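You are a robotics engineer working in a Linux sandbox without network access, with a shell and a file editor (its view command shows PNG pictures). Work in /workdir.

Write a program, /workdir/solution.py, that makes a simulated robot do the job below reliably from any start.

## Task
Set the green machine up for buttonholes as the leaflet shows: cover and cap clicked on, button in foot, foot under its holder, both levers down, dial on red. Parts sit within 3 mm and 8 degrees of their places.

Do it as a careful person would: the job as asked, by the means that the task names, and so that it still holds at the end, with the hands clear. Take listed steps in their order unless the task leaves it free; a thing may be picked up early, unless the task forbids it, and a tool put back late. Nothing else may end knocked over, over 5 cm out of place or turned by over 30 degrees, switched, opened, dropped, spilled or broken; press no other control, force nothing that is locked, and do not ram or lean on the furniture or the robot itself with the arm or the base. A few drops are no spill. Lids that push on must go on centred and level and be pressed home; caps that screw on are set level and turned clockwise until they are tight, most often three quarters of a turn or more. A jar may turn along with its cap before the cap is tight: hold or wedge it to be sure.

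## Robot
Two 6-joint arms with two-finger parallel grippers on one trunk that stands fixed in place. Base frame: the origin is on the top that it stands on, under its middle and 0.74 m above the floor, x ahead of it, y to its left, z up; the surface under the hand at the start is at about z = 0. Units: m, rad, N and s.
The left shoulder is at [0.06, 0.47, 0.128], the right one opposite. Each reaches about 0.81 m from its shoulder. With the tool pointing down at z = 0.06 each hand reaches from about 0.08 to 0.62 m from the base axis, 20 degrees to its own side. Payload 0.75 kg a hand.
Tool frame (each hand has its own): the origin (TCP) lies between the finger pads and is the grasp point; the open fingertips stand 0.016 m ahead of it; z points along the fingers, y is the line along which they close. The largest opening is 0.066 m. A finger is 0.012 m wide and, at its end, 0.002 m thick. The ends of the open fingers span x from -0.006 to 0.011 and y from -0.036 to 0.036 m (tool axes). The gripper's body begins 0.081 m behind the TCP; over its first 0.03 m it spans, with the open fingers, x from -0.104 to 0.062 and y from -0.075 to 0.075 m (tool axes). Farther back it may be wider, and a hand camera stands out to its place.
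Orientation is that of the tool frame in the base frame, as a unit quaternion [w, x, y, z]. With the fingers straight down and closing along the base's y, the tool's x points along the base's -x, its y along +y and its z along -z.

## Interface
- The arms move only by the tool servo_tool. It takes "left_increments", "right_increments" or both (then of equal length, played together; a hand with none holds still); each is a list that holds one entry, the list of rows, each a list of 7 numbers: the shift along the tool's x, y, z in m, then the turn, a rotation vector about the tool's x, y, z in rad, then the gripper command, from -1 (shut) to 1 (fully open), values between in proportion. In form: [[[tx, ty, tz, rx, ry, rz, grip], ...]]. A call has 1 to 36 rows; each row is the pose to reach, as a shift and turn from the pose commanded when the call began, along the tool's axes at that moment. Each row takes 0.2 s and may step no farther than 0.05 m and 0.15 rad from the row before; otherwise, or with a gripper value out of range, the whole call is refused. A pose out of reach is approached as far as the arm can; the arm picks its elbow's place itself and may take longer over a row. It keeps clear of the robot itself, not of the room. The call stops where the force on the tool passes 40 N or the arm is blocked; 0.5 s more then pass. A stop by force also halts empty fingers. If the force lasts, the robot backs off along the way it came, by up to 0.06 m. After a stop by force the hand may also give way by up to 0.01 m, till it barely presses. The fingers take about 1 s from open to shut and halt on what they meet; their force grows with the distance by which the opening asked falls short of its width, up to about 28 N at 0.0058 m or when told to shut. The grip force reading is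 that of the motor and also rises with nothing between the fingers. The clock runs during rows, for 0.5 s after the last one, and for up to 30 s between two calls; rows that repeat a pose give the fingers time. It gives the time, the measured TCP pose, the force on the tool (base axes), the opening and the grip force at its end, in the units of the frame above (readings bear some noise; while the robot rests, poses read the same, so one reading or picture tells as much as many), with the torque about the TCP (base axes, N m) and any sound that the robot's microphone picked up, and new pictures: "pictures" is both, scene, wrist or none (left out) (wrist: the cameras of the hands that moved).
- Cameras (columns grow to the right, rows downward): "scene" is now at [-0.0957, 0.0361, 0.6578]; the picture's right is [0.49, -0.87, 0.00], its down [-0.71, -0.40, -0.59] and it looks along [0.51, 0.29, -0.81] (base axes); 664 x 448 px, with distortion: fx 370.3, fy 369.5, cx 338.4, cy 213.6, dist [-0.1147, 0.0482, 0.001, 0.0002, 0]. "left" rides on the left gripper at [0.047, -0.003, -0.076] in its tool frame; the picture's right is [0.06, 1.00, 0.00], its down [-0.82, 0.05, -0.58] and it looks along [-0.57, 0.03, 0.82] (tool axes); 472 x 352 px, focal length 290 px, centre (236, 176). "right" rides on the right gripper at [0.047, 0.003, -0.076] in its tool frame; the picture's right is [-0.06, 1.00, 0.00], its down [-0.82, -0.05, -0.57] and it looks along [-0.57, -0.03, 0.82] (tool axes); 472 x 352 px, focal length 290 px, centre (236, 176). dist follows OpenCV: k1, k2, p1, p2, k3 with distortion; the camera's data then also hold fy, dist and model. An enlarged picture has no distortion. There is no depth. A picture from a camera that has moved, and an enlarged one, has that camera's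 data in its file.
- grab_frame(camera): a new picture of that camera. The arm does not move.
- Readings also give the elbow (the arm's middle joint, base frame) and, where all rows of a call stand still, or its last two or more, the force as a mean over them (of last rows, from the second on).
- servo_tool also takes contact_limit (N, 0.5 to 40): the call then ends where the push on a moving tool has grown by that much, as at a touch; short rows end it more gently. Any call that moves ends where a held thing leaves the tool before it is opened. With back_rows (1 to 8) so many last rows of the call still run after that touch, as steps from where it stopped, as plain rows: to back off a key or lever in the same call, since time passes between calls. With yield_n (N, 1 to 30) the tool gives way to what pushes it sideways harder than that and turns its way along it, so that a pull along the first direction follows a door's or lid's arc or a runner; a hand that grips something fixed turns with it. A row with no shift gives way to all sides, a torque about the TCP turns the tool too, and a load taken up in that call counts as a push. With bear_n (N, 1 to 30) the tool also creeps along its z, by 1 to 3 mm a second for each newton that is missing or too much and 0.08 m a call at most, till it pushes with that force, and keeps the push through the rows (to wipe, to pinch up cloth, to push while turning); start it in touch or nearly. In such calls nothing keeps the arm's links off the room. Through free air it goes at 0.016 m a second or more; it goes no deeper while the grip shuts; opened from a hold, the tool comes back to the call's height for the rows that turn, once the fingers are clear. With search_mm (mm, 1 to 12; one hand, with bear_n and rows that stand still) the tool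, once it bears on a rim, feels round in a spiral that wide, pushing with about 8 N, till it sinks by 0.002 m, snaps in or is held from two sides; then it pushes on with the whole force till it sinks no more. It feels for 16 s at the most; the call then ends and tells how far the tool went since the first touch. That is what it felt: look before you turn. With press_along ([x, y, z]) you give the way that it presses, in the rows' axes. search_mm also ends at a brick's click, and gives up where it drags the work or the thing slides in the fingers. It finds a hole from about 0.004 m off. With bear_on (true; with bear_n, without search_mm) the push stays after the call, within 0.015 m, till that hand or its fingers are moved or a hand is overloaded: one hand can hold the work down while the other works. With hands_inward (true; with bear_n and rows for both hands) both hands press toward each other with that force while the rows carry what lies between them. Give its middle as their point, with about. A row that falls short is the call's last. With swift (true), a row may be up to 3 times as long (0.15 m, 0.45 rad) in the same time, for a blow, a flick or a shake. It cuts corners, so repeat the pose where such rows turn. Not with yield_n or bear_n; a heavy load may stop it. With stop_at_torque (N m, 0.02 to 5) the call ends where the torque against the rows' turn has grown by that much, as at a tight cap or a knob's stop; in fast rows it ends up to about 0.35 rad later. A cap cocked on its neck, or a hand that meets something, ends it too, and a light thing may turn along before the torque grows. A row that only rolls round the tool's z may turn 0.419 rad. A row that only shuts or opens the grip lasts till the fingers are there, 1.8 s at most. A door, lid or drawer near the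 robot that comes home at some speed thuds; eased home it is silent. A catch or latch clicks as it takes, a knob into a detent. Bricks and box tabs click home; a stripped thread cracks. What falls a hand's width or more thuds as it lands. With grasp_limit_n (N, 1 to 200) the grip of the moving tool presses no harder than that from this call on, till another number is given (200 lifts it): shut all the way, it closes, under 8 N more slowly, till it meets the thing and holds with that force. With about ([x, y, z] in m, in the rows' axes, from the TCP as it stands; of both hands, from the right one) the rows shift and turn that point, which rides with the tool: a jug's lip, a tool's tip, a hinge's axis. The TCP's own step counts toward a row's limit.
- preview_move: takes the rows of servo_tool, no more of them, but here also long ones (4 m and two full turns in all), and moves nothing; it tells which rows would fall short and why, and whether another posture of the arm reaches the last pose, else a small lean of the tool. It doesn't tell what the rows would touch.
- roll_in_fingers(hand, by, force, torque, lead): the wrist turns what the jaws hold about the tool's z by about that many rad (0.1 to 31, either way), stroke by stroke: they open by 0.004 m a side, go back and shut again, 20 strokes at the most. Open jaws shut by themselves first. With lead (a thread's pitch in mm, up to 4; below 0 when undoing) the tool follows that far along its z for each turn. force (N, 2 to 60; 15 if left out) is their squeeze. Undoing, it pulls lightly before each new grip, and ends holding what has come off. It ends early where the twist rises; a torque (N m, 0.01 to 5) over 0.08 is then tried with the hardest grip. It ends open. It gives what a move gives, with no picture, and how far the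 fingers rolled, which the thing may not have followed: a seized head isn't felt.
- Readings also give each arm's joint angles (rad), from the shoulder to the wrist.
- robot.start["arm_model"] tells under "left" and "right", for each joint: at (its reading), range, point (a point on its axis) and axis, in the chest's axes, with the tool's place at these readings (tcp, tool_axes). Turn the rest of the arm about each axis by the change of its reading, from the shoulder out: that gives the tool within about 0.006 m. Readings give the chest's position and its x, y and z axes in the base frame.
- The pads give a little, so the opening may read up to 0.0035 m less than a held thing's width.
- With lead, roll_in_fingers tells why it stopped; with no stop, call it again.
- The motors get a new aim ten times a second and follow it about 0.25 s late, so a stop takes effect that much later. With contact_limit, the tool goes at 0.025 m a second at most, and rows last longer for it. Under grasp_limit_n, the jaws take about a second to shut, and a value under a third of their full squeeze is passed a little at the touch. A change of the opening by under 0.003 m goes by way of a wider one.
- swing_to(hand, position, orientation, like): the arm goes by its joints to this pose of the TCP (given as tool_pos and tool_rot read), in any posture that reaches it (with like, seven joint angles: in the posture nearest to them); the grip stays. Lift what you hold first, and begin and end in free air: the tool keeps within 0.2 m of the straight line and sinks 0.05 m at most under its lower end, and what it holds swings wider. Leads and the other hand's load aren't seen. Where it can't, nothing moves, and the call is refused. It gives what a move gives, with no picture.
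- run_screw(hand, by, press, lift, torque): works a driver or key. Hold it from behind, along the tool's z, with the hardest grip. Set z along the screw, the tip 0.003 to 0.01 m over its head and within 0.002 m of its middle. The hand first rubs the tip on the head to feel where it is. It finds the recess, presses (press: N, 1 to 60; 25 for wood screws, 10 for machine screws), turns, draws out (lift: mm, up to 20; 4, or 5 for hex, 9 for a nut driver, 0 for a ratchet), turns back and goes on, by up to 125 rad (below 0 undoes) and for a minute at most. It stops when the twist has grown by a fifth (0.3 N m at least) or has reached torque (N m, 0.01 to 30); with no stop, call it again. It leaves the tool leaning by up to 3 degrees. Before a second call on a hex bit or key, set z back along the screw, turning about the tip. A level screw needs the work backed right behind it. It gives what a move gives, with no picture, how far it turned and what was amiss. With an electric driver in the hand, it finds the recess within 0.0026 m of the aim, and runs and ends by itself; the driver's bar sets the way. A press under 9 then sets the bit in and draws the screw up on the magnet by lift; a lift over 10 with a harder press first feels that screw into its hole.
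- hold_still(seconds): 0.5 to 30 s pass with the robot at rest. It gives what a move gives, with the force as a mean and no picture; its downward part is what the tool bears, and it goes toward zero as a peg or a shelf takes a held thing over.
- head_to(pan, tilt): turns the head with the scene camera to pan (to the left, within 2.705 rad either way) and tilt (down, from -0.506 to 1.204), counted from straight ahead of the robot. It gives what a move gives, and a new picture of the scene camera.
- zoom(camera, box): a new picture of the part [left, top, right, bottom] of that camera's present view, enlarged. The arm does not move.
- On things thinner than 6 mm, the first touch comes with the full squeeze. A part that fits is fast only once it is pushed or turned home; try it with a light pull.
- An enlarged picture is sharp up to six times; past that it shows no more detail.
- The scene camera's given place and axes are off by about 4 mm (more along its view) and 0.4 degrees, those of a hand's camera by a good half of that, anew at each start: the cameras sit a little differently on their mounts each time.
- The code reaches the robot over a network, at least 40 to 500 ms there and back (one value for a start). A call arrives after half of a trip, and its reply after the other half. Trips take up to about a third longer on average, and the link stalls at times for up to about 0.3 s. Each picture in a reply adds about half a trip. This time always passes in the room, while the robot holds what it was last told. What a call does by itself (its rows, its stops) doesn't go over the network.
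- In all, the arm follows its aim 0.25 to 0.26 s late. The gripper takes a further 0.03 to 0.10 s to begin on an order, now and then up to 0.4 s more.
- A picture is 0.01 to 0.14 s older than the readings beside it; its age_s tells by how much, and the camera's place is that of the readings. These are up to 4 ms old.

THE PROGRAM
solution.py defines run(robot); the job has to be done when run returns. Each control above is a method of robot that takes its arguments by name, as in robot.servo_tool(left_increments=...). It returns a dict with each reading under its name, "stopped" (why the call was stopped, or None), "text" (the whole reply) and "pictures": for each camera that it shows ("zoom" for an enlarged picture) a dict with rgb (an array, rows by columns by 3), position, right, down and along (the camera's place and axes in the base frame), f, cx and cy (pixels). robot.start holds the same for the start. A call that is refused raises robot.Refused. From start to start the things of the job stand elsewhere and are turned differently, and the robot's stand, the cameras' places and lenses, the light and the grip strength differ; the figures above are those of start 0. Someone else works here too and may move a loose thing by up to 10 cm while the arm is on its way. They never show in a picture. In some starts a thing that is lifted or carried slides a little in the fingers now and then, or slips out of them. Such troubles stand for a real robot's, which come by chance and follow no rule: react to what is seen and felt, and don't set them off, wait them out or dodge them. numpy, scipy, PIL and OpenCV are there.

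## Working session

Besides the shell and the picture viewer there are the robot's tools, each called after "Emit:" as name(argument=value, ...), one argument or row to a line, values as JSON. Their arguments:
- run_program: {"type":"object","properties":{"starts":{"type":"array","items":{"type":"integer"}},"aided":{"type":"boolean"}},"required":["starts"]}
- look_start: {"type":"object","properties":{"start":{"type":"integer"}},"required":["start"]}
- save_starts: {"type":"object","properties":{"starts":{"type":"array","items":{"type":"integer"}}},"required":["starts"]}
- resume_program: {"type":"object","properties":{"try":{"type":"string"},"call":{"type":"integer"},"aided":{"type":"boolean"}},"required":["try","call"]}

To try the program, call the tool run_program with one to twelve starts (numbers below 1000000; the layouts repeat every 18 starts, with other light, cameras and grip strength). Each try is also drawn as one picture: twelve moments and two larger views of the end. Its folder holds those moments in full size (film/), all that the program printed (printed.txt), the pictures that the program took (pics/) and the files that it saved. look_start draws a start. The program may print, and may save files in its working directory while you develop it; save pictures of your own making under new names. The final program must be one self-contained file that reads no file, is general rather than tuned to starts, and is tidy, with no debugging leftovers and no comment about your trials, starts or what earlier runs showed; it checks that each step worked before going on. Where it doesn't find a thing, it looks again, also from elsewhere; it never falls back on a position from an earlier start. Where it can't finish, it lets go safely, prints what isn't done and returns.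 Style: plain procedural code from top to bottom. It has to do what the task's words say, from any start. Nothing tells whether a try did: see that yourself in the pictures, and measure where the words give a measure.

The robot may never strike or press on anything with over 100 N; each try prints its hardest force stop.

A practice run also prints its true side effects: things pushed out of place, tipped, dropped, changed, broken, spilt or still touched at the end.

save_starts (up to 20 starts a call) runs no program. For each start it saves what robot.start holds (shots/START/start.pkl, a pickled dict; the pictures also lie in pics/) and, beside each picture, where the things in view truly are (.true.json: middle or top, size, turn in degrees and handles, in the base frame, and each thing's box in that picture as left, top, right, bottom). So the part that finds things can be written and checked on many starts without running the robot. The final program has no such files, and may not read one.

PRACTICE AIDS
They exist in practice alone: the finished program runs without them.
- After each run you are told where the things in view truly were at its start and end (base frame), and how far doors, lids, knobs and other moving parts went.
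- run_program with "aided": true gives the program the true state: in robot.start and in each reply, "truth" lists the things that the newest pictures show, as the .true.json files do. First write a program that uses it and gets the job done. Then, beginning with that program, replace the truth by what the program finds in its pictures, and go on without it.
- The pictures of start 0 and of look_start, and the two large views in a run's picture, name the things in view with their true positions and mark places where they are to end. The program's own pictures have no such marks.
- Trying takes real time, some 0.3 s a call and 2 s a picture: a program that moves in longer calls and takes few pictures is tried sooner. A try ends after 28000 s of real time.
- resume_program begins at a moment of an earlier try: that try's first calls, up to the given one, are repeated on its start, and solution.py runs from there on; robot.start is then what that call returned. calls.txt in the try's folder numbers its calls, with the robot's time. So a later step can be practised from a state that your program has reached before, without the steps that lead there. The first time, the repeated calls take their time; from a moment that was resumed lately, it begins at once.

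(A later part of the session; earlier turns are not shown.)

```bash
cd /workdir; cat src/c_kin.py src/d_parts.py src/e_machine.py src/f_survey.py
```

```text
# ---------------------------------------------------------------- the arms' geometry

UPPER_ARM, FOREARM, HAND, ELBOW_SET = 0.30585, 0.3, 0.1997, 0.1959
JOINT_LOW = np.array([-3.054, -1.815, 0.30, -3.054, -1.832, -3.054])
JOINT_HIGH = np.array([3.054, 1.221, 3.106, 3.054, 2.199, 3.054])
SHOULDER = {'left': np.array([0.06, 0.47, 0.128]), 'right': np.array([0.06, -0.47, 0.128])}
MIRROR = {'left': np.array([-1, 1, 1, -1, 1, -1]), 'right': np.ones(6)}
OTHER = {'left': 'right', 'right': 'left'}


def links(hand, q):
    """The frames of the six joints (each turns about its z or y) and, last, of the tool.
    Two more numbers after the angles shift the whole arm along x and y."""
    frames = [pose(SHOULDER[hand] + np.r_[q[6:], 0, 0, 0][:3], Z * q[0])]
    elbow = UPPER_ARM * np.array([np.sin(ELBOW_SET), 0, np.cos(ELBOW_SET)])
    for place, turn in ((0, Y * q[1]), (elbow, Y * q[2]), (0, Z * q[3]), (Z * FOREARM, Y * q[4]), (0, Z * q[5])):
        frames.append(frames[-1] @ pose(place, turn))
    return frames + [frames[-1] @ pose(Z * HAND)]


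def joint_twists(hand, q):
    """How the tool moves with each joint: columns of shift (at the base's origin) and turn."""
    frames = links(hand, q)[:6]
    axes = [frame[:3, k] for frame, k in zip(frames, (2, 1, 1, 2, 1, 2))]
    return np.array([np.r_[np.cross(frame[:3, 3], axis), axis] for frame, axis in zip(frames, axes)]).T


def joints_for(hand, T):
    """The joint angles for a tool pose, elbow up and wrist bent forward; None if it is too far."""
    wrist = T[:3, 3] - HAND * T[:3, 2] - SHOULDER[hand]
    out, far = np.hypot(wrist[0], wrist[1]), np.linalg.norm(wrist)
    cosine = (far ** 2 - UPPER_ARM ** 2 - FOREARM ** 2) / (2 * UPPER_ARM * FOREARM)
    if abs(cosine) > 1:
        return None
    bend = np.arccos(cosine)
    upper = np.arctan2(out, wrist[2]) - np.arctan2(FOREARM * np.sin(bend), UPPER_ARM + FOREARM * cosine)
    q = [np.arctan2(wrist[1], wrist[0]), upper - ELBOW_SET, bend + ELBOW_SET]
    R = (pose(turn=Z * q[0]) @ pose(turn=Y * (q[1] + q[2])))[:3, :3].T @ T[:3, :3]
    return np.array(q + [np.arctan2(R[1, 2], R[0, 2]), np.arccos(np.clip(R[2, 2], -1, 1)), np.arctan2(R[2, 1], -R[2, 0])])


# ---------------------------------------------------------------- the loose things
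# Each has its origin under its middle and is turned as it sits on the machine, whose front faces -x.

def opposite(tone):
    return tuple(-c for c in tone)


def around(count, distance, height, first=0):
    return [(distance * np.cos(a), distance * np.sin(a), height) for a in first * DEG + np.arange(count) * 2 * np.pi / count]


def foot_edges():
    edges = [rectangle((-65.3, -10.5, 9), (-49.1, 10.5, 9), ANY, 1.5),
             circle((49.5, 0, 6.8), 10.4, span=(-48, 48)), circle((49.5, 0, 6.8), 10.4, span=(132, 228)),
             rectangle((-4, 10.5, 9), (0, 15, 9), step=1.5), rectangle((14, 10.5, 9), (18, 15, 9), step=1.5),
             line((-34.7, -2.5, 5), (-34.7, 2.5, 5), X, Z, LIGHT, 1), line((-33.3, -2.5, 5), (-33.3, 2.5, 5), -X, Z, LIGHT, 1)]
    for x, half, z, inside, face in ((65.5, 10, 6.8, -X, Z), (33.6, 10, 6.8, X, Z), (65.5, 10, 0, -X, X), (-65.3, 10, 0, X, -X),
                                     (13.7, 7, 2.9, X, Z), (-24.3, 7, 1.1, -X, Z), (-43.4, 7, 1.1, X, Z)):
        edges.append(line((x, -half, z), (x, half, z), inside, face))
    for side in (Y, -Y):
        for x0, x1, y, z, inside, face in ((-63, 64, 10.5, 0, -side, side), (-46, 31, 10.5, 4.45, -side, Z),
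                                           (-46, 31, 7.5, 4.45, side, Z), (-22, 13, 7.5, 0, side, -side),
                                           (34, 42, 10.5, 6.8, -side, Z), (57, 65, 10.5, 6.8, -side, Z)):
            edges.append(line((x0, y * side[1], z), (x1, y * side[1], z), inside, face, step=3.5))
    return edges


SHAPES = {
    'basket': model([circle((0, 0, 14), 17.25), circle((0, 0, 14), 12.2), circle((0, 0, 12.6), 10.7),
                     circle((0, 0, 0.5), 17.5, DARK, 'out'), limbs((0, 0), 1, 13, 17.5, DARK),
                     circle((0, -20.2, 5.3), 1.9, LIGHT), rectangle((-3.5, -22.8, 5.3), (3.5, -15, 5.3), step=1)],
                    [box((-3.5, 3.5), (-22.8, -17), (0, 5.3))], [drum(17.5, 0, 14)]),
    'bobbin': model([circle((0, 0, 12), 10), circle((0, 0, 12), 3.15, DARK), circle((0, 0, 0), 10, ANY, 'out'),
                     limbs((0, 0), 1.5, 10.5, 9.4, RED, 1.5)] + [circle(c, 1.95, RED, n=8) for c in around(6, 6.73, 12, 30)],
                    drums=[drum(10, 0, 12)]),
    'cover': model([rectangle((-21.7, -32.6, 2.5), (21.7, 32.6, 2.5), ANY, 1),
                    rectangle((-19.1, -13.1, 11), (-13.4, 13.1, 11), ANY, 1, 1.5),
                    line((-19.1, -13, 2.5), (-19.1, 13, 2.5), X, -X), line((-13.4, -13, 2.5), (-13.4, 13, 2.5), -X, X)],
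                   [box((-19.1, -13.4), (-13.1, 13.1), (0, 11)), box((-21.7, 21.7), (-32.6, 32.6), (1.3, 2.5))]),
    'cam': model([circle((0, 0, 15), 17.7), circle((0, 0, 15), 5.4, DARK, span=(-125, 125)), circle((0, 0, 5), 17.7, ANY, 'out'),
                  line((-3.3, -3.5, 15), (-3.3, 3.5, 15), X, Z, DARK, 1),
                  rectangle((-13.55, -7.95, 15), (-7.6, 7.95, 15), LABEL, 0.3, 1.5),
                  rectangle((-11.3, -5.65, 15), (-9.9, 5.65, 15), opposite(LABEL), 0.1, 2)]
                 + [circle((0, 0, 5), radius, YELLOW, span=(a + middle - 7, a + middle + 7), n=3)
                    for a in range(0, 360, 40) for radius, middle in ((24, 0), (21.6, 20))],
                 drums=[drum(17.7, 0, 15), drum(24, 0, 5)]),
    'spindle': model([circle((0, 0, 20.6), 13), circle((0, 0, 12.5), 13, ANY, 'out'), limbs((0, 0), 13, 20, 13, ANY, 1.5),
                      limbs((0, 0), 24, 88, 2.7), circle((0, 0, 90), 1.8), limbs((0, 0), 1, 11, 3.8, ANY, 1.5)],
                     drums=[drum(13, 12.5, 20.6), drum(2.7, 20, 90), drum(3.8, 0, 13)]),
    'felt': model([circle((0, 0, 4), 14), circle((0, 0, 4), 3.5, DARK), circle((0, 0, 0), 14, ANY, 'out')],
                  drums=[drum(14, 0, 4)]),
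    'reel': model([circle((0, 0, 54), 14.95), circle((0, 0, 54), 12.8, RED), circle((0, 0, 54), 5.4, opposite(RED)),
                   circle((0, 0, 52.9), 3.45, DARK), limbs((0, 0), 4, 50, 14.6, RED), circle((0, 0, 0), 15, ANY, 'out'),
                   circle((0, 0, 2.2), 14.6, ANY, 'out')], drums=[drum(15, 0, 54)]),
    'cap': model([circle((0, 0, 2.8), 14.1), circle((0, 0, 0), 14.1, ANY, 'out'), circle((0, 0, 15), 7.5),
                  circle((0, 0, 15), 3, DARK), limbs((0, 0), 4, 14, 8.1, ANY, 1.5)],
                 drums=[drum(8.1, 0, 15), drum(14.1, 0, 2.8)]),
    'foot': model(foot_edges(), [box((-65.5, -49), (-10.5, 10.5), (0, 9)), box((-49, 34), (7.5, 10.5), (0, 4.5)),
                                 box((-49, 34), (-10.5, -7.5), (0, 4.5)), box((33.6, 39), (-10.5, 10.5), (0, 6.8)),
                                 box((60, 65.5), (-10.5, 10.5), (0, 6.8)), box((13.7, 65.5), (-10.5, 10.5), (0, 2.9)),
                                 box((-4, 0), (10.5, 15), (0, 9)), box((14, 18), (10.5, 15), (0, 9))]),
    'button': model([circle((0, 0, 3), 9.95, BLUE), circle((0, 0, 5), 8)]
                    + [circle(c, 0.9, DARK, n=6) for c in around(4, 3.1, 4, 45)], drums=[drum(10, 0, 4.5)]),
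    'rest': model([rectangle((-22, -90, 5.6), (22, 90, 5.6), DARK, 2, 5), rectangle((-14.5, 47.5, 20), (14.5, 76, 20), ANY, 1),
                   circle((0, 62, 20), 4.3, DARK)],
                  [box((-22, 22), (-90, 90), (0, 5.6)), box((-14.5, 14.5), (47.5, 76), (0, 20)),
                   box((-16.2, 16.2), (-4.5, 4.5), (0, 14)), box((-16.2, 16.2), (-66.8, -57.8), (0, 14))]),
}


# ---------------------------------------------------------------- the machine
# Its origin is on the table under the middle of the well.

BED, FLOOR, TOP = 72.4, 55.5, 236.5
DIAL_AXIS, LIFTER_AXIS = np.array([-30.7, -194.1, 156]) * MM, np.array([22, -45, 151]) * MM
DIAL_TURN, LIFTER_TURN, TRIP_TRAVEL = 120 * DEG, 55 * DEG, 36 * MM

SHAPES['machine'] = model(
    [rectangle((-21.7, -32.8, BED), (21.7, 32.8, BED)), rectangle((-19.7, -30.8, BED - 2.7), (19.7, 30.8, BED - 2.7), DARK),
     circle((0, 0, 59.85), 20, LIGHT, span=(-70, 250)), circle((0, 0, 59.85), 17.8, DARK, span=(-70, 250)),
     circle((0, -27, 55.7), 1.9, LIGHT), rectangle((21.7, -33.1, BED), (65.2, 33.1, BED)),
     circle((57.1, -28.1, BED), 3), circle((57.1, 26, BED), 3),
     rectangle((12.7, -146.1, 182.2), (12.7, -46.1, 222.7), CREAM, 5, 4), rectangle((12.7, 1, 150.3), (12.7, 2.9, 226.7), DARK, 0.2, 4),
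     rectangle((-11.3, -230.1, 104.1), (-11.3, -158.2, 204.7), CREAM, 6, 4), disc((7.2, -12.1, 196.4), 10),
     rectangle((-11.3, -224.2, 165.1), (-11.3, -218, 177.4), RED),
     circle((45.2, -96.1, TOP + 0.3), 24.86, CREAM), circle((45.2, -96.1, TOP + 10.2), 5, span=(-120, 120)),
     circle((47, -190, TOP), 7.8), circle((47, -190, TOP), 4, DARK)]
    + [rectangle((26.1, y - 1, BED), (48, y + 1, BED), DARK) for y in (6.1, 2.05, -2.1, -6.15)],
    [box((-29, -21.7), (-243, 62), (0, BED)), box((21.7, 98), (-243, 62), (0, BED)),
     box((-29, 98), (32.8, 62), (0, BED)), box((-29, 98), (-243, -32.8), (0, BED)), box((-29, 98), (-40, 40), (0, FLOOR)),
     box((12.7, 82), (-236, 21), (172, TOP)), box((12.7, 82), (-45, 21), (142, TOP)), box((7.2, 13), (-21, -3), (187, 206)),
     box((-11.3, 82), (-236, -152), (BED, 220)), box((12, 82), (-262, -236), (150, 226)),
     box((29, 37), (-11, 4), (114, 142)), box((34, 45), (-2.5, 2.5), (83.5, 90)), box((43, 58), (-4, 15), (88, 108)),
     box((24, 46), (62, 80), (0, 6))],
    [drum(5, TOP, TOP + 10.2, (45.2, -96.1)), drum(0.8, 92, 114, (32.5, 0)), drum(3.5, 108, 142, (48.5, 2))])

SHAPES['dial'] = model([rectangle((0, -1.25, 6), (0, 1.25, 18.2), RED, 0.2, 1), rectangle((0, -3.7, -18.2), (0, 3.7, 18.2), ANY, 1, 3)],
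                       [box((0, 14), (-5, 5), (-20, 20)), box((14, 19), (-19, 19), (-19, 19))])
SHAPES['lifter'] = model([line((-6.35, a, za), (-6.35, b, zb), inside, -X, CREAM) for a, za, b, zb, inside in (
    (-3, 5.7, -29, 5.7, -Z), (-3, -3.6, -29, -3.6, Z), (-29, 5.7, -52.5, 9.8, -Z), (-29, -3.6, -54.5, 0.5, Z), (-54.5, 1.5, -53.5, 9, Y))],
    [box((-6.5, 7), (-30, 0), (-3.6, 5.7)), box((-6.5, 7), (-54.5, -30), (-2, 8.5))])
SHAPES['trip'] = model([rectangle((71.1, 14, 134.5), (85.3, 45.2, 134.5), ANY, 1.5), line((71.1, 16, 126.5), (71.1, 43, 126.5), Z, -X, RED),
                        line((73, 45.2, 126.5), (83, 45.2, 126.5), Z, Y, RED)],
                       [box((71, 85.3), (14, 45.2), (126.5, 134.5)), box((78, 83), (11, 16), (114, 127))])
SHAPES['leaflet'] = model([rectangle((0, -210, 2), (0, 210, 306), ANY, 3, 8, ANY)], [box((0, 20), (-210, 210), (0, 306))])
LEAFLET_SLANT = pose((-0.097, 0, 0), Y * 30 * DEG)


def control_pose(name, share):
    """A control's pose on the machine, that share of the way from its start to its end."""
    return {'dial': pose(DIAL_AXIS, X * DIAL_TURN * (share - 0.5)), 'lifter': pose(LIFTER_AXIS, X * LIFTER_TURN * share),
            'trip': pose(-Z * TRIP_TRAVEL * share)}[name]


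# ---------------------------------------------------------------- finding things anywhere in a picture

PARTS = ['cam', 'bobbin', 'reel', 'button', 'felt', 'foot', 'basket', 'spindle', 'cap', 'cover']
LEVEL = {'felt': 14 * MM, 'button': 14 * MM}
SYMMETRY = {'bobbin': 6, 'button': 4, 'spindle': 0, 'felt': 0, 'reel': 0, 'cap': 0}
SURE = {'foot': 0.62, 'spindle': 0.62, 'cover': 0.62, 'cap': 0.57, 'felt': 0.55, 'basket': 0.52}
SCAN_TURNS = {'cam': 18, 'bobbin': 2, 'foot': 90, 'cover': 48}
PATCHES = {'basket': (around(8, 14.7, 14), (-0.6, -0.17, 0.28)), 'bobbin': (around(6, 6.73, 12, 30), (-0.5, 0.5, 0.12)),
           'cover': ([(-16.2, y, 11) for y in (-9, -3, 3, 9)], (-0.3, -0.18, 0.3)),
           'cam': (around(12, 17.7, 10), (-0.3, 0.13, -0.62)), 'spindle': (around(8, 9, 20.6), (0.33, -0.15, 0.21)),
           'felt': (around(8, 9, 4), (-0.73, 0.42, 0.35)), 'reel': (around(8, 9, 54), (-0.45, 0.55, 0.11)),
           'cap': (around(8, 11.5, 2.8), (0.28, -0.14, 0.2)), 'button': (around(8, 6, 4.5), (-0.4, -0.3, 0.6)),
           'foot': ([(x, y, z) for x, z in ((-57, 9), (24, 2.9), (49, 2.9)) for y in (-4, 4)], (0.1, -0.2, 0.31))}


def level_freedoms(T, shift, turn):
    return freedoms(T[:3, 3], (shift, shift, 0), (0, 0, turn))


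def lens(view):
    return np.array([[view['f'], 0, view['centre'][0]], [0, view['f'], view['centre'][1]], [0, 0, 1]])


def stitched(wide, tiles):
    """One large view out of enlarged parts of a view."""
    f = tiles[0]['f']
    rims = np.vstack([(np.array([(0, 0), t['rgb'].shape[1::-1]]) - t['centre']) * f / t['f'] for t in tiles])
    centre, size = -rims.min(0), np.ptp(rims, axis=0).astype(int)
    rgb = np.zeros((size[1], size[0], 3), np.uint8)
    for view in [wide] + tiles[::-1]:
        change = lens({'f': f, 'centre': centre}) @ np.linalg.inv(lens(view))
        cv2.warpAffine(view['rgb'], change[:2], size, rgb, cv2.INTER_CUBIC, cv2.BORDER_TRANSPARENT)
    return make_view({'rgb': rgb, 'f': f, 'cx': centre[0] + 0.5, 'cy': centre[1] + 0.5}, wide['camera'])


def corners(shape):
    """The corner points of each of a shape's solids."""
    ring = np.array(around(12, 1, 0))
    return ([np.array(np.meshgrid(*b.T)).reshape(3, -1).T for b in shape['boxes']]
            + [np.vstack([ring * r + (x, y, z) for z in heights]) for x, y, r, *heights in shape['drums']] + shape.get('hulls', []))


def covered(view, things, grow=3):
    """The pixels that these things (pairs of shape and pose) take up."""
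    mask = np.zeros(view['rgb'].shape[:2], np.uint8)
    for shape, T in things:
        for points in corners(shape):
            points = apply(T, points)
            if apply(inv(view['camera']), points)[:, 2].min() > 0.005:
                cv2.fillConvexPoly(mask, cv2.convexHull(np.round(project(view, points)).astype(np.int32)), 1)
    return cv2.dilate(mask, np.ones((2 * grow + 1,) * 2, np.uint8))


def cropped(view, shape, T, margin):
    """The part of the view round a thing."""
    pixels = project(view, apply(T, shape['edges'][:, :3]))
    size = view['rgb'].shape[1::-1]
    low = np.clip(pixels.min(0) - margin, 0, np.subtract(size, 8)).astype(int)
    high = np.clip(pixels.max(0) + margin, low + 8, size).astype(int)
    part = np.s_[low[1]:high[1], low[0]:high[0]]
    return {**view, 'rgb': view['rgb'][part], 'log': view['log'][part], 'centre': view['centre'] - low, 'cache': {},
            'mask': None if view['mask'] is None else view['mask'][part]}


def shown(view, shape, T):
    """The share of the model's outline that lies in plain sight."""
    whole = outline({**view, 'screens': [], 'mask': None, 'f': 0.1, 'centre': np.array([4, 4.0])}, shape, T, 0)[0]
    return len(outline(view, shape, T)[0]) / max(len(whole), 1)


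def colour_map(view, name):
    """How well each pixel's colour fits the part's, measured against the table's."""
    pixels = project(view, np.mgrid[0:0.5:0.015, -0.15:0.52:0.015, 0:1].reshape(3, -1).T)
    pixels = np.round(pixels[in_sight(view, pixels)]).astype(int)
    table = np.median(view['log'][pixels[:, 1], pixels[:, 0]] if len(pixels) else view['log'][::9, ::9].reshape(-1, 3), 0)
    red, green, blue = cv2.split(cv2.GaussianBlur(view['log'], (0, 0), 0.8) - table)
    off = sum(((c - wanted) / tolerance) ** 2 for c, wanted, tolerance in
              zip((green, red - green, blue - green), PATCHES[name][1], (0.7, 0.28, 0.28)))
    return np.exp(-0.5 * off ** 2)


def patch_pixels(view, name, T):
    points = np.array(PATCHES[name][0]) * MM
    pixels = project(view, apply(T, points[~hidden(SHAPES[name], points, apply(inv(T), view['camera'][:3, 3]))]))
    return pixels[in_sight(view, pixels)]


def scan(view, name, colours, allowed):
    """Upright poses at which the part's outline and colour show in the view, with their scores."""
    level, count = LEVEL.get(name, 0.0), SCAN_TURNS.get(name, 1)
    cells = np.round(np.array(view['rgb'].shape[1::-1]) / 170).astype(int)
    size = view['rgb'].shape[1::-1] / cells
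    colours = np.pad(cv2.dilate(colours, np.ones((3, 3)))[::2, ::2], RIM + 1)
    finds = []
    for middle in (np.array(list(np.ndindex(*cells))) + 0.5) * size:
        if not allowed(on_level(view, middle + size * (np.array(list(np.ndindex(5, 5))) - 2) / 4, level)).any():
            continue
        for turn in np.arange(count) * 2 * np.pi / max(SYMMETRY.get(name, 1), 1) / count:
            T = pose(on_level(view, middle, level), Z * turn)
            scores = shift_scores(view, SHAPES[name], T, size.max() / 2 + 4, 2)
            n = len(scores)
            spots = np.round(patch_pixels(view, name, T) / 2).astype(int) + RIM + 1 - n // 2
            scores *= 0.2 + sum(colours[v:v + n, u:u + n] for u, v in spots) / max(len(spots), 1)
            if scores.max() < 0.02:
                break
            for _ in range(2):
                _, score, _, (u, v) = cv2.minMaxLoc(scores)
                finds.append((score, pose(on_level(view, middle + (np.array([u, v]) - n // 2) * 2, level), Z * turn)))
                cv2.circle(scores, (u, v), 8, 0, -1)
    return [find for find in sorted(finds, key=lambda find: -find[0]) if allowed(find[1][None, :3, 3])[0]]


def best_turn(view, shape, T, count):
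    """The pose turned about its upright axis to where it fits best."""
    tries = [T @ pose(turn=Z * a) for a in np.arange(count) * 2 * np.pi / count]
    tries.sort(key=lambda turn: -shift_scores(view, shape, turn, 1, 1).max())
    return max((refine([view], shape, turn, level_freedoms(turn, 0.001, 0.06), None, (3, 2, 2))[:2] for turn in tries[:5]),
               key=lambda find: find[1])


def on_table(places):
    return ((places[:, :2] > (-0.03, -0.2)) & (places[:, :2] < (0.62, 0.6))).all(1)


def seek(view, name, things, allowed=on_table):
    """Where a loose part stands, wherever that is in the view, and how well it fits."""
    shape, colours = SHAPES[name], colour_map(view, name)
    others = {other: T for other, T in things.items() if other != name}

    def free(places):
        ok = allowed(places)
        for other, T in others.items():
            if other in ('machine', 'leaflet', 'reel'):
                ok &= ~hidden(SHAPES[other], apply(inv(T), places + 0.01 * Z), apply(inv(T), view['camera'][:3, 3]))
            if other in PARTS and 'cover' not in (name, other):
                ok &= np.linalg.norm((places - T[:3, 3])[:, :2], axis=1) > 0.017
        return ok

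    best, tried = (None, 0.0), []
    for _, T in scan(view, name, colours, free):
        if len(tried) < 6 and best[1] < 0.66 and sum(np.linalg.norm(T[:3, 3] - place) < 0.01 for place in tried) < 2:
            tried.append(T[:3, 3])
            part = {**cropped(view, shape, T, 30), 'screens': [(SHAPES[other], T) for other, T in others.items()]}
            T, met = fit(part, shape, T, level_freedoms(T, 0.005, 0.08 * (name in SCAN_TURNS)), 10, tries=2)[:2]
            if SYMMETRY.get(name, 1) and met > 0.3:
                T, met = best_turn(part, shape, T, 2 if name in ('foot', 'cover') else 72)
            spots = np.round(patch_pixels(view, name, T)).astype(int)
            if len(spots):
                met *= np.sqrt(min(1, shown(part, shape, T) / 0.7) * np.percentile(colours[spots[:, 1], spots[:, 0]], 60))
                best = max(best, (T, met), key=lambda find: find[1])
    return best


def seek_fixture(view, name, xs, ys, slant=np.eye(4)):
    """Where the machine or the leaflet stands within these spans; both face the robot."""
    guesses = [pose((x, y, 0), Z * turn * DEG) @ slant
               for x in np.arange(*xs, 0.05) for y in np.arange(*ys, 0.05) for turn in range(-9, 10, 3)]
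    guesses = [T for T in guesses if shown(view, SHAPES[name], T) > 0.55]
    guesses.sort(key=lambda T: -shift_scores(view, SHAPES[name], T, 16, 1).max())
    return max([fit(view, SHAPES[name], T, level_freedoms(T, 0.03, 0.04), 16, tries=2)[:2] for T in guesses[:8]] + [(None, 0.0)],
               key=lambda find: find[1])
```

```bash
cd /workdir; cat src/g_bulk.py src/h_move.py
```

```text
# ---------------------------------------------------------------- the robot's bulk
# It is made of balls: rows of centre and radius.

TIP = np.array([3.5, 0, 16]) * MM
WIDEST = 0.066


def finger_section(depth, gap, side):
    """A finger's least and greatest x and y, that many mm from its tip."""
    inner, outer = gap / MM / 2 + 0.098 * depth, gap / MM / 2 + min(2.8 + 0.39 * depth, 23)
    return (-1.3 - 0.36 * min(depth, 50), 8.3 + 0.21 * depth + 0.45 * np.clip(depth - 32, 0, 28)), (side * inner, side * outer)


def fingers(gap):
    """The fingers' edges as the hand's camera sees them, and their hulls."""
    edges, hulls = [], []
    for side in (1, -1):
        ((back, front), (inner, outer)), (x, y) = finger_section(0, gap, side), finger_section(30, gap, side)
        edges += [line((front, outer, 16), (x[1], y[1], -14), -X, ANY, DARK, 2), line((back, inner, 16), (x[0], y[0], -14), side * Y, ANY, DARK, 2),
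                  line((back, inner, 16), (front, inner, 16), side * Y, ANY, DARK, 0.8)]
        hulls.append(np.array([(x, y, 16 - d) for d in (0, 32) for x in finger_section(d, gap, side)[0]
                               for y in finger_section(d, gap, side)[1]] + [(-22, inner + side * 6, -46)]) * MM)
        hulls.append(np.array([(x, inner + side * y, z) for x, z in ((15, -16), (-14, -16), (-22, -50), (31, -44), (28, -62))
                               for y in (-z * 0.098 + 1, 15)]) * MM)
        hulls.append(np.array([(x, inner + side * y, z) for x, z in ((20, -44), (-22, -44), (28, -62)) for y in (15, 60)]) * MM)
    return {**model(edges), 'hulls': hulls}


def box_balls(low, high, radius):
    """Small balls along a box's edges and over its faces."""
    low, high = low + 0.7 * radius, np.maximum(high - 0.7 * radius, low + 0.7 * radius)
    steps = [np.linspace(a, b, int(np.ceil((b - a) / (2.2 * radius))) + 1) for a, b in zip(low, high)]
    points = np.array(np.meshgrid(*steps)).reshape(3, -1).T
    points = points[((points == low) | (points == high)).any(1)]
    return np.column_stack([points, np.full(len(points), radius)])


def finger_balls(gap):
    rows = []
    for side in (1, -1):
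        for depth in (1.4, 3.5, 6.5, 10, 14, 19, 25, 32, 40, 50, 62, 74):
            (back, front), (inner, outer) = finger_section(depth, gap, side)
            radius = abs(outer - inner) / 2
            rows += [(x, (inner + outer) / 2, 16 - depth, radius) for x in np.linspace(back + 0.8 * radius, front - 0.8 * radius, 4)]
    return np.array(rows) * MM


def part_balls(name):
    """Balls that stand for a held part."""
    rows = [box_balls(low, high, np.clip((high - low).min() / 1.4, 1.5 * MM, 3 * MM)) for low, high in SHAPES[name]['boxes']]
    for x, y, radius, low, high in SHAPES[name]['drums']:
        size = min(radius, (high - low) / 2, 4 * MM)
        heights = np.linspace(low + size, high - size, int((high - low) / size / 2) + 1)
        rows.append([(x + a, y + b, z, size) for z in heights for a, b, _ in around(12 if radius > size else 1, radius - size, 0)])
    return np.vstack(rows)


BODY = np.vstack([box_balls(*b, radius * MM) for b, radius in (
    (box((-14, 30), (-75, 75), (-92, -64)), 8), (box((-25, 28), (-30, 30), (-135, -90)), 10), (box((28, 62), (-9, 9), (-111, -76)), 6),
    (box((-108, -55), (-23, 23), (-138, -95)), 7), (box((-55, -25), (-15, 15), (-138, -115)), 8))]
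    + [[(0, 0, -z * MM, 0.037) for z in (150, 175, 200)]])


# The robot itself keeps these balls of the hand off the middle of the arm's base.
GUARD = np.array([(0, 33, -35, 146), (0, -33, -35, 146), (0, 43, -99, 160), (0, -43, -99, 160), (-66, 0, -103, 134)]) * MM


def moved_balls(T, balls):
    return np.column_stack([apply(T, balls[:, :3]), balls[:, 3:]])


def arm_balls(hand, q):
    """The upper arm and the forearm."""
    frames = links(hand, q)
    shoulder, elbow, wrist = (frames[k][:3, 3] for k in (1, 2, 4))
    points = np.vstack([np.linspace(shoulder, elbow, 7)[2:], np.linspace(elbow, wrist, 10)[1:]])
    return np.column_stack([points, np.r_[np.full(4, 0.055), 0.06, 0.05, 0.05, np.full(7, 0.036)]])


def distances(shape, points):
    """How far each point, given in the shape's frame, lies outside it."""
    out = np.full(len(points), 1.0)
    for low, high in shape['boxes']:
        d = np.maximum(low - points, points - high)
        out = np.minimum(out, np.sqrt((np.maximum(d, 0) ** 2).sum(1)) + np.minimum(d.max(1), 0))
    for x, y, radius, low, high in shape['drums']:
        a, b = np.hypot(points[:, 0] - x, points[:, 1] - y) - radius, np.maximum(low - points[:, 2], points[:, 2] - high)
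        out = np.minimum(out, np.hypot(np.maximum(a, 0), np.maximum(b, 0)) + np.minimum(np.maximum(a, b), 0))
    return out


def room_for(balls, obstacles, table=0.0):
    """How far each ball is from the table and from the obstacles (pairs of shape and pose), up to 0.05 m."""
    room = np.minimum(balls[:, 2] - balls[:, 3] - table, 0.05)
    for shape, T in obstacles:
        if 'bounds' not in shape:
            points = np.vstack(corners(shape))
            shape['bounds'] = points.min(0), points.max(0)
        points = (balls[:, :3] - T[:3, 3]) @ T[:3, :3]
        near = np.maximum(shape['bounds'][0] - points, points - shape['bounds'][1]).max(1) < balls[:, 3] + room
        if near.any():
            room[near] = np.minimum(room[near], distances(shape, points[near]) - balls[near, 3])
    return room


# The robot's own stands; the walls, and the space to the right of the machine, which holds other people's things.
SHAPES['stands'] = model([np.zeros((0, 16))], [box((-150, 0), (435, 505), (0, 70)), box((-150, 0), (-505, -435), (0, 70))],
                         [drum(r, 0, top, (60, y)) for y in (470, -470) for r, top in ((104, 12), (68, 85), (50, 160))]
                         + [drum(48, 0, 45), drum(28, 0, 700)])
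SHAPES['others'] = model([np.zeros((0, 16))], [box((-190, 30), (-430, -245), (0, 20)), box((-55, 220), (-670, -280), (0, 110)),
                                               box((165, 500), (-730, -210), (0, 290)), box((390, 500), (-900, 900), (0, 900)),
                                               box((-900, 500), (-900, -735), (0, 900))])


# ---------------------------------------------------------------- moving the arms
# An arm has three sets of joint angles: the commanded ones ('aim'), those that its motors read ('q'),
# and the true ones, which lie 'off' the read ones by what its camera has found out.

robot = None
arms = {}
things = {}
sounds = []
done = []

PLAY = np.array([3, 12, 7, 3, 4, 4]) * 0.001
OFF_DOUBT = np.r_[np.array([1.2, 1.1, 1.1, 2.8, 2.2, 2.4]) * DEG, 0.005, 0.005]
MOUNT = {'left': pose(np.array([46.93, -2.88, -75.5]) * MM, np.array([-28.03, -26.43, 83.61]) * DEG),
         'right': pose(np.array([46.92, 2.83, -75.8]) * MM, np.array([-26.85, -28.50, 90.23]) * DEG)}
PARKED = np.array([0, -0.4, 1.5, 0, 1.9, 0])


class Trouble(Exception):
    """A step that did not work."""


def tool_moves(hand, q):
    """How the tool's place and turn change with each joint."""
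    twists = joint_twists(hand, q)
    return np.vstack([twists[:3] + np.cross(twists[3:].T, links(hand, q)[-1][:3, 3]).T, twists[3:]])


def take_readings(reply):
    for hand, arm in arms.items():
        if hand + '_joint angles' in reply:
            q = np.delete(reply[hand + '_joint angles'], 2) * MIRROR[hand]
            T, turn = links(hand, q)[-1], Rotation.from_quat(np.roll(reply[hand + '_tool_rot'], -1)).as_matrix()
            weights = np.repeat([10, 1.3], 3)
            moves = tool_moves(hand, q) * weights[:, None]
            miss = np.r_[reply[hand + '_tool_pos'] - T[:3, 3], turn_of(turn @ T[:3, :3].T)] * weights
            arm['q'] = q + np.linalg.solve(moves.T @ moves + np.eye(6), moves.T @ miss)
            arm['gap'] = reply[hand + '_finger_gap']
    for heard in re.findall('heard: (.*)', reply.get('text') or ''):
        sounds.extend(re.findall('[a-z]+', heard))
    return reply


def sag(q):
    """How far the read angles hang from the commanded ones under the arm's weight, and how its friction grows with it."""
    lever = 0.61 * np.sin(q[1] + ELBOW_SET) + 0.39 * np.sin(q[1] + q[2])
    lever += 0.09 * (np.sin(q[1] + q[2]) * np.cos(q[4]) + np.cos(q[1] + q[2]) * np.cos(q[3]) * np.sin(q[4]))
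    return np.array([0, 25 * lever - 3, 2, 0, 1, 0]) * 0.001, np.array([1, 0.33 + abs(lever), 1, 1, 1, 1])


def lag_of(hand):
    """How far friction holds the read angles back now."""
    hang, growth = sag(arms[hand]['q'])
    return (arms[hand]['q'] - arms[hand]['aim'] - hang) / growth


def aim_for(q, lag):
    hang, growth = sag(q)
    return q - hang - growth * lag


def true_joints(hand, q=None):
    return np.r_[arms[hand]['q'] if q is None else q, 0, 0] + arms[hand]['off']


def tool_pose(hand):
    return links(hand, true_joints(hand))[-1]


def solve(hand, T, spare=0.05):
    """The read angles at which the tool truly has this pose; None if they are out of range."""
    off = arms[hand]['off']
    q = joints_for(hand, shifted(T, -np.r_[off[6:], 0]))
    if q is not None:
        q = q - off[:6]
        if (q > JOINT_LOW + spare).all() and (q < JOINT_HIGH - spare).all() and q[4] > 0.3 and abs(q[3]) < 2.7:
            return q
    return None


def command(hand, aims):
    """Sends the commanded angles row by row. Tells whether the arm was stopped."""
    arm = arms[hand]
    aims = [a + (b - a) * (k + 1) / count for a, b in zip([arm['aim']] + aims, aims)
            for count in [steps_between(hand, a, b, 0.043)] for k in range(count)]
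    while aims:
        start, rows = inv(links(hand, arm['aim'])[-1]), []
        for aim in aims[:36]:
            step = start @ links(hand, aim)[-1]
            rows.append([*step[:3, 3].tolist(), *turn_of(step).tolist(), float(arm['grip'])])
            if np.linalg.norm(rows[-1][3:6]) > 2.6:
                break
        reply = take_readings(robot.servo_tool(**{hand + '_increments': [rows]}))
        arm['aim'], aims = aims[len(rows) - 1], aims[len(rows):]
        stopped = reply['stopped'] or 'out of reach' in reply['text']
        if stopped:
            aim_anew(hand)
        if arm['load'] and arm['grip'] == -1 and arm['gap'] < max(arm['width'] - 0.006, 0.002):
            name, arm['load'] = arm['load'], None
            del things[name]
            raise Trouble('the %s slipped out of the fingers' % name)
        if stopped:
            return True
    return False


def aim_anew(hand):
    """After a stop the commanded pose is not known; this commands the arm to where it is."""
    arm = arms[hand]
    arm['aim'] = aim_for(arm['q'], 0)
    T = links(hand, arm['aim'])[-1]
    try:
        take_readings(robot.swing_to(hand=hand, position=T[:3, 3].tolist(), like=np.insert(arm['aim'] * MIRROR[hand], 2, 0).tolist(),
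                                     orientation=np.roll(Rotation.from_matrix(T[:3, :3]).as_quat(), 1).tolist()))
    except robot.Refused:
        arm['aim'] = arm['q']


def follow(hand, path, learn=True):
    """Leads the read angles along a path; each joint's command runs ahead by what its friction holds it back."""
    arm = arms[hand]
    lag = lag_of(hand)
    turned_at, before, way, aims = arm['q'].copy(), arm['q'], np.zeros(6), []
    busy = np.abs(np.array(path) - before).max(0) > 0.0003
    for q in path:
        new_way = np.where(busy & (np.abs(q - before) > 1e-6), np.sign(q - before), way)
        turned_at = np.where(new_way != way, before, turned_at)
        new_lag = np.where(new_way > 0, arm['behind'], np.where(new_way < 0, arm['ahead'], lag))
        if not aims and np.abs(new_lag - lag).max() > 0.003:
            aims.append(aim_for(before, new_lag))
        before, way, lag = q, new_way, new_lag
        aims.append(aim_for(q, lag))
    stopped = command(hand, aims + aims[-1:])
    if learn and not stopped:
        stuck = (arm['q'] - turned_at) * way < 0.0004
        seen = np.clip(lag_of(hand) - 0.15 * PLAY * way * stuck, -0.05, 0.05)
        arm['behind'] = np.where(way > 0, seen, np.where(way < 0, np.minimum(arm['behind'], seen - 0.5 * PLAY), arm['behind']))
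        arm['ahead'] = np.where(way < 0, seen, np.where(way > 0, np.maximum(arm['ahead'], seen + 0.5 * PLAY), arm['ahead']))
    return stopped


def gap_between(A, B):
    """How far two poses are apart: distance and angle."""
    return np.linalg.norm(A[:3, 3] - B[:3, 3]), np.linalg.norm(turn_of(inv(A) @ B))


def line_to(hand, T, step, start=None):
    """The read angles along a straight line of the tool; None if a part of it is out of range."""
    start = tool_pose(hand) if start is None else start
    far, angle = gap_between(start, T)
    count, turn = int(max(far / step, angle / (4 * step), 0.01)) + 1, turn_of(T @ inv(start))
    path = [solve(hand, shifted(turned(start, turn * k, start[:3, 3]), (T - start)[:3, 3] * k), 0.02) for k in np.arange(count + 1) / count]
    if any(q is None for q in path) or np.abs(np.diff(path, axis=0)).max() > 0.5:
        return None
    return path[1:]


def glide(hand, T, speed=0.05, learn=True):
    path = line_to(hand, T, speed * 0.2)
    if path is None:
        raise Trouble('a straight move is out of reach')
    return follow(hand, path, learn)


def trim(hand, T, point):
    """Corrects a small sideways miss of a point of the tool with the joints that have least friction."""
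    arm, now = arms[hand], tool_pose(hand)
    weights, costs = np.array([5, 5, 0.5, 0.1, 0.1, 0.15]), np.array([0.6, 30, 30, 0.15, 0.15, 0.15])
    moves = tool_moves(hand, true_joints(hand))
    moves[:3] += np.cross(moves[3:].T, now[:3, :3] @ point).T
    moves *= weights[:, None]
    miss = np.r_[apply(T - now, point), turn_of(T @ inv(now))] * weights
    step = np.linalg.solve(moves.T @ moves + np.diag(costs ** 2), moves.T @ miss)
    way, lag, before = np.sign(step) * (np.abs(step) > 0.0005), lag_of(hand), arm['q']
    slack = lag - np.where(way > 0, np.minimum(arm['behind'], lag), np.where(way < 0, np.maximum(arm['ahead'], lag), lag))
    command(hand, [arm['aim'] + step * np.abs(way) + slack] * 4)
    seen = lag_of(hand) - 0.2 * PLAY * way * ((arm['q'] - before) * way < 0.0004)
    arm['behind'] = np.where(way > 0, 0.4 * arm['behind'] + 0.6 * seen, arm['behind'])
    arm['ahead'] = np.where(way < 0, 0.4 * arm['ahead'] + 0.6 * seen, arm['ahead'])


def settle(hand, T, within=0.0006, point=TIP, height=0.0015):
    """Brings a point of the tool to its place in free air and corrects what the soft joints leave."""
    for k in range(6):
        miss = apply(T - tool_pose(hand), point)
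        if k < 3 and (np.hypot(*miss[:2]) > 0.003 or abs(miss[2]) > height or gap_between(tool_pose(hand), T)[1] > 1.5 * DEG):
            if glide(hand, T):
                raise Trouble('the hand met something')
        elif within < np.hypot(*miss[:2]) < 0.005:
            trim(hand, T, point)
        else:
            break


def dip_step(hand, point, depth):
    """The turn of the shoulder alone that lowers a point of the tool by depth, and how far it takes it sideways."""
    twist = joint_twists(hand, true_joints(hand))[:, 1]
    motion = twist[:3] + np.cross(twist[3:], apply(tool_pose(hand), point))
    return np.eye(6)[1] * depth / -motion[2], motion * (1, 1, 0) * depth / -motion[2]


def dip(hand, depth, point=TIP):
    """Lowers or raises the tool a little with one joint, which keeps its line best."""
    step, count = dip_step(hand, point, depth)[0], int(abs(depth) / 0.002) + 1
    return follow(hand, [arms[hand]['q'] + step * (k + 1) / count for k in range(count)], learn=False)


def come_down(hand, T, above, within, point=TIP):
    """Brings the tool exactly over a pose that may be in touch with something, and from there down to it."""
    settle(hand, shifted(T, above * Z - dip_step(hand, point, above)[1]), within, point)
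    dip(hand, apply(tool_pose(hand) - T, point)[2], point)
    for _ in range(2):
        if (rest := apply(tool_pose(hand) - T, point)[2]) > 0.0007:
            command(hand, [arms[hand]['aim'] + dip_step(hand, point, min(rest, 0.002))[0]] * 2)


def set_gap(hand, gap):
    arms[hand]['grip'] = float(np.clip(2 * gap / WIDEST - 1, -1, 1))
    command(hand, [arms[hand]['aim']])


# ---------------------------------------------------------------- finding a free way

def hand_balls(hand, gap=None):
    arm = arms[hand]
    rows = [BODY, finger_balls(arm['gap'] if gap is None else gap)]
    return np.vstack(rows + ([moved_balls(arm['hold'], part_balls(arm['load']))] if arm['load'] else []))


def obstacles(but=()):
    held = [arm['load'] for arm in arms.values()]
    return [(SHAPES[name], T) for name, T in things.items() if name not in but and name not in held]


def off_segment(points, a, b):
    share = np.clip((points - a) @ (b - a) / ((b - a) @ (b - a)), 0, 1)
    return np.linalg.norm(points - a - np.outer(share, b - a), axis=1)


def room_at(hand, q, balls, around_it, table=0.0):
    """How far each ball of the hand, and last the arm as a whole, is from anything else.
    The wrist also has to keep off the line above the shoulder, where the arm would change its posture."""
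    frames = links(hand, true_joints(hand, q))
    shoulder, elbow, wrist = (frames[k][:3, 3] for k in (1, 2, 4))
    balls = moved_balls(frames[-1], balls)
    arm = arm_balls(hand, true_joints(hand, q))
    room = room_for(np.vstack([balls, arm[3:]]), around_it, table)
    body = balls[balls[:, 3] < 0.03]
    own = min((off_segment(body[:, :3], shoulder, elbow) - body[:, 3]).min() - 0.03,
              (off_segment(body[:, :3], elbow, wrist + 0.2 * (elbow - wrist)) - body[:, 3]).min() - 0.02,
              (wrist - shoulder) @ frames[0][:3, 0] - 0.055,
              (np.linalg.norm(apply(links(hand, q)[-1], GUARD[:, :3]) - SHOULDER[hand] + 0.09 * Z, axis=1) - GUARD[:, 3]).min())
    return np.r_[room[:len(balls)], min(room[len(balls):].min(), own)]


def steps_between(hand, a, b, step):
    middle = links(hand, (a + b) / 2)[-1]
    far, angle = np.add(gap_between(links(hand, a)[-1], middle), gap_between(middle, links(hand, b)[-1]))
    return int(max(far / step, angle / (3.3 * step), np.abs(b - a).max() / (4 * step))) + 1


def route(hand, goal, margin, effort):
    """Waypoints of joint angles that lead to the goal clear of everything; None if so many random tries find none."""
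    start, balls, around_it = arms[hand]['q'], hand_balls(hand), obstacles()
    ends = [(links(hand, q)[-1], room_at(hand, q, balls, around_it).min()) for q in (start, goal)]

    def free(a, b):
        count = steps_between(hand, a, b, 0.015)
        for k in sorted(range(1, count + 1), key=lambda k: -(k & -k)):
            q = a + (b - a) * k / count
            T = links(hand, q)[-1]
            need = min([margin] + [room - 0.002 + 0.12 * np.dot(gap_between(T, end), (1, 0.15)) for end, room in ends])
            if room_at(hand, q, balls, around_it).min() < need:
                return False
        return True

    def retreats(end):
        T, ways = links(hand, true_joints(hand, end))[-1], [[end]]
        for direction in (Z, -T[:3, 2], unit(Z - T[:3, 2])):
            way = [end]
            for far in (0.03, 0.06, 0.1, 0.15, 0.21):
                q = solve(hand, shifted(T, far * direction))
                if q is None or np.abs(q - way[-1]).max() > 0.8 or not free(way[-1], q):
                    break
                way = way + [q]
                ways.append(way)
        drawn_in = np.r_[end[0], PARKED[1:5], end[5]]
        return ways + [way + [drawn_in] for way in sorted(ways, key=len)[-2:] if free(way[-1], drawn_in)]

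    def shortened(way):
        short = []
        while len(way) > 1:
            way = way[next((i for i in range(len(way) - 1, 1, -1) if free(way[0], way[i])), 1):]
            short.append(way[0])
        return short

    if free(start, goal):
        return [goal]
    trees, chance = [retreats(start), retreats(goal)], np.random.default_rng(0)
    for out, back in sorted(((a, b) for a in trees[0] for b in trees[1]), key=lambda pair: len(pair[0] + pair[1]))[1:]:
        if free(out[-1], back[-1]):
            return shortened(out + back[::-1])
    low, high = np.minimum(start, goal), np.maximum(start, goal)
    for k in range(effort):
        wide = 0.3 + k / 600
        q = chance.uniform(np.maximum(low - wide, np.maximum(JOINT_LOW + 0.05, [-9, -9, 0.5, -2.7, 0.3, -9])), np.minimum(high + wide, JOINT_HIGH - 0.05))
        mine, other = (min(tree, key=lambda way: np.abs(way[-1] - q).sum()) for tree in (trees[k % 2], trees[1 - k % 2]))
        q = mine[-1] + (q - mine[-1]) * min(1, chance.choice([0.15, 0.4, 1.0]) / np.abs(q - mine[-1]).max())
        if free(mine[-1], q):
            trees[k % 2].append(mine + [q])
            if free(q, other[-1]):
                return shortened((mine + [q] + other[::-1])[::-1 if k % 2 else 1])
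    return None


def travel(hand, goal):
    """Moves the arm through free air to these read angles."""
    step = 0.028 if arms[hand]['load'] else 0.036
    way = route(hand, goal, 0.022, 300) or route(hand, goal, 0.012, 600) or route(hand, goal, 0.006, 1500)
    if way is None:
        raise Trouble('no free way for the %s arm' % hand)
    way = [arms[hand]['q']] + way
    marks = np.cumsum([0] + [steps_between(hand, a, b, step) for a, b in zip(way, way[1:])])
    shares = np.r_[0.4, np.arange(1.1, marks[-1] - 1.2), marks[-1] - 0.7, marks[-1] - 0.2, marks[-1]] if marks[-1] > 2 else np.arange(1, 4) * marks[-1] / 3
    if follow(hand, list(np.array([np.interp(shares, marks, angles) for angles in np.transpose(way)]).T)):
        raise Trouble('the %s arm was stopped on its way' % hand)
    if np.abs(arms[hand]['q'] - goal).max() > 0.08:
        aim_anew(hand)
        raise Trouble('the %s arm fell short of its goal' % hand)


def park(hand):
    if np.abs(arms[hand]['q'] - PARKED).max() > 0.1:
        travel(hand, PARKED)


def go(hand, T):
    """Moves the tool through free air to a pose, once the other arm is out of the way."""
    other, goal = OTHER[hand], solve(hand, T, 0.02)
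    if goal is None:
        raise Trouble('a pose is out of reach')
    if abs(tool_pose(other)[1, 3]) < 0.3 or abs(links(other, arms[other]['q'])[4][1, 3]) < 0.3:
        park(other)
    travel(hand, goal)
```

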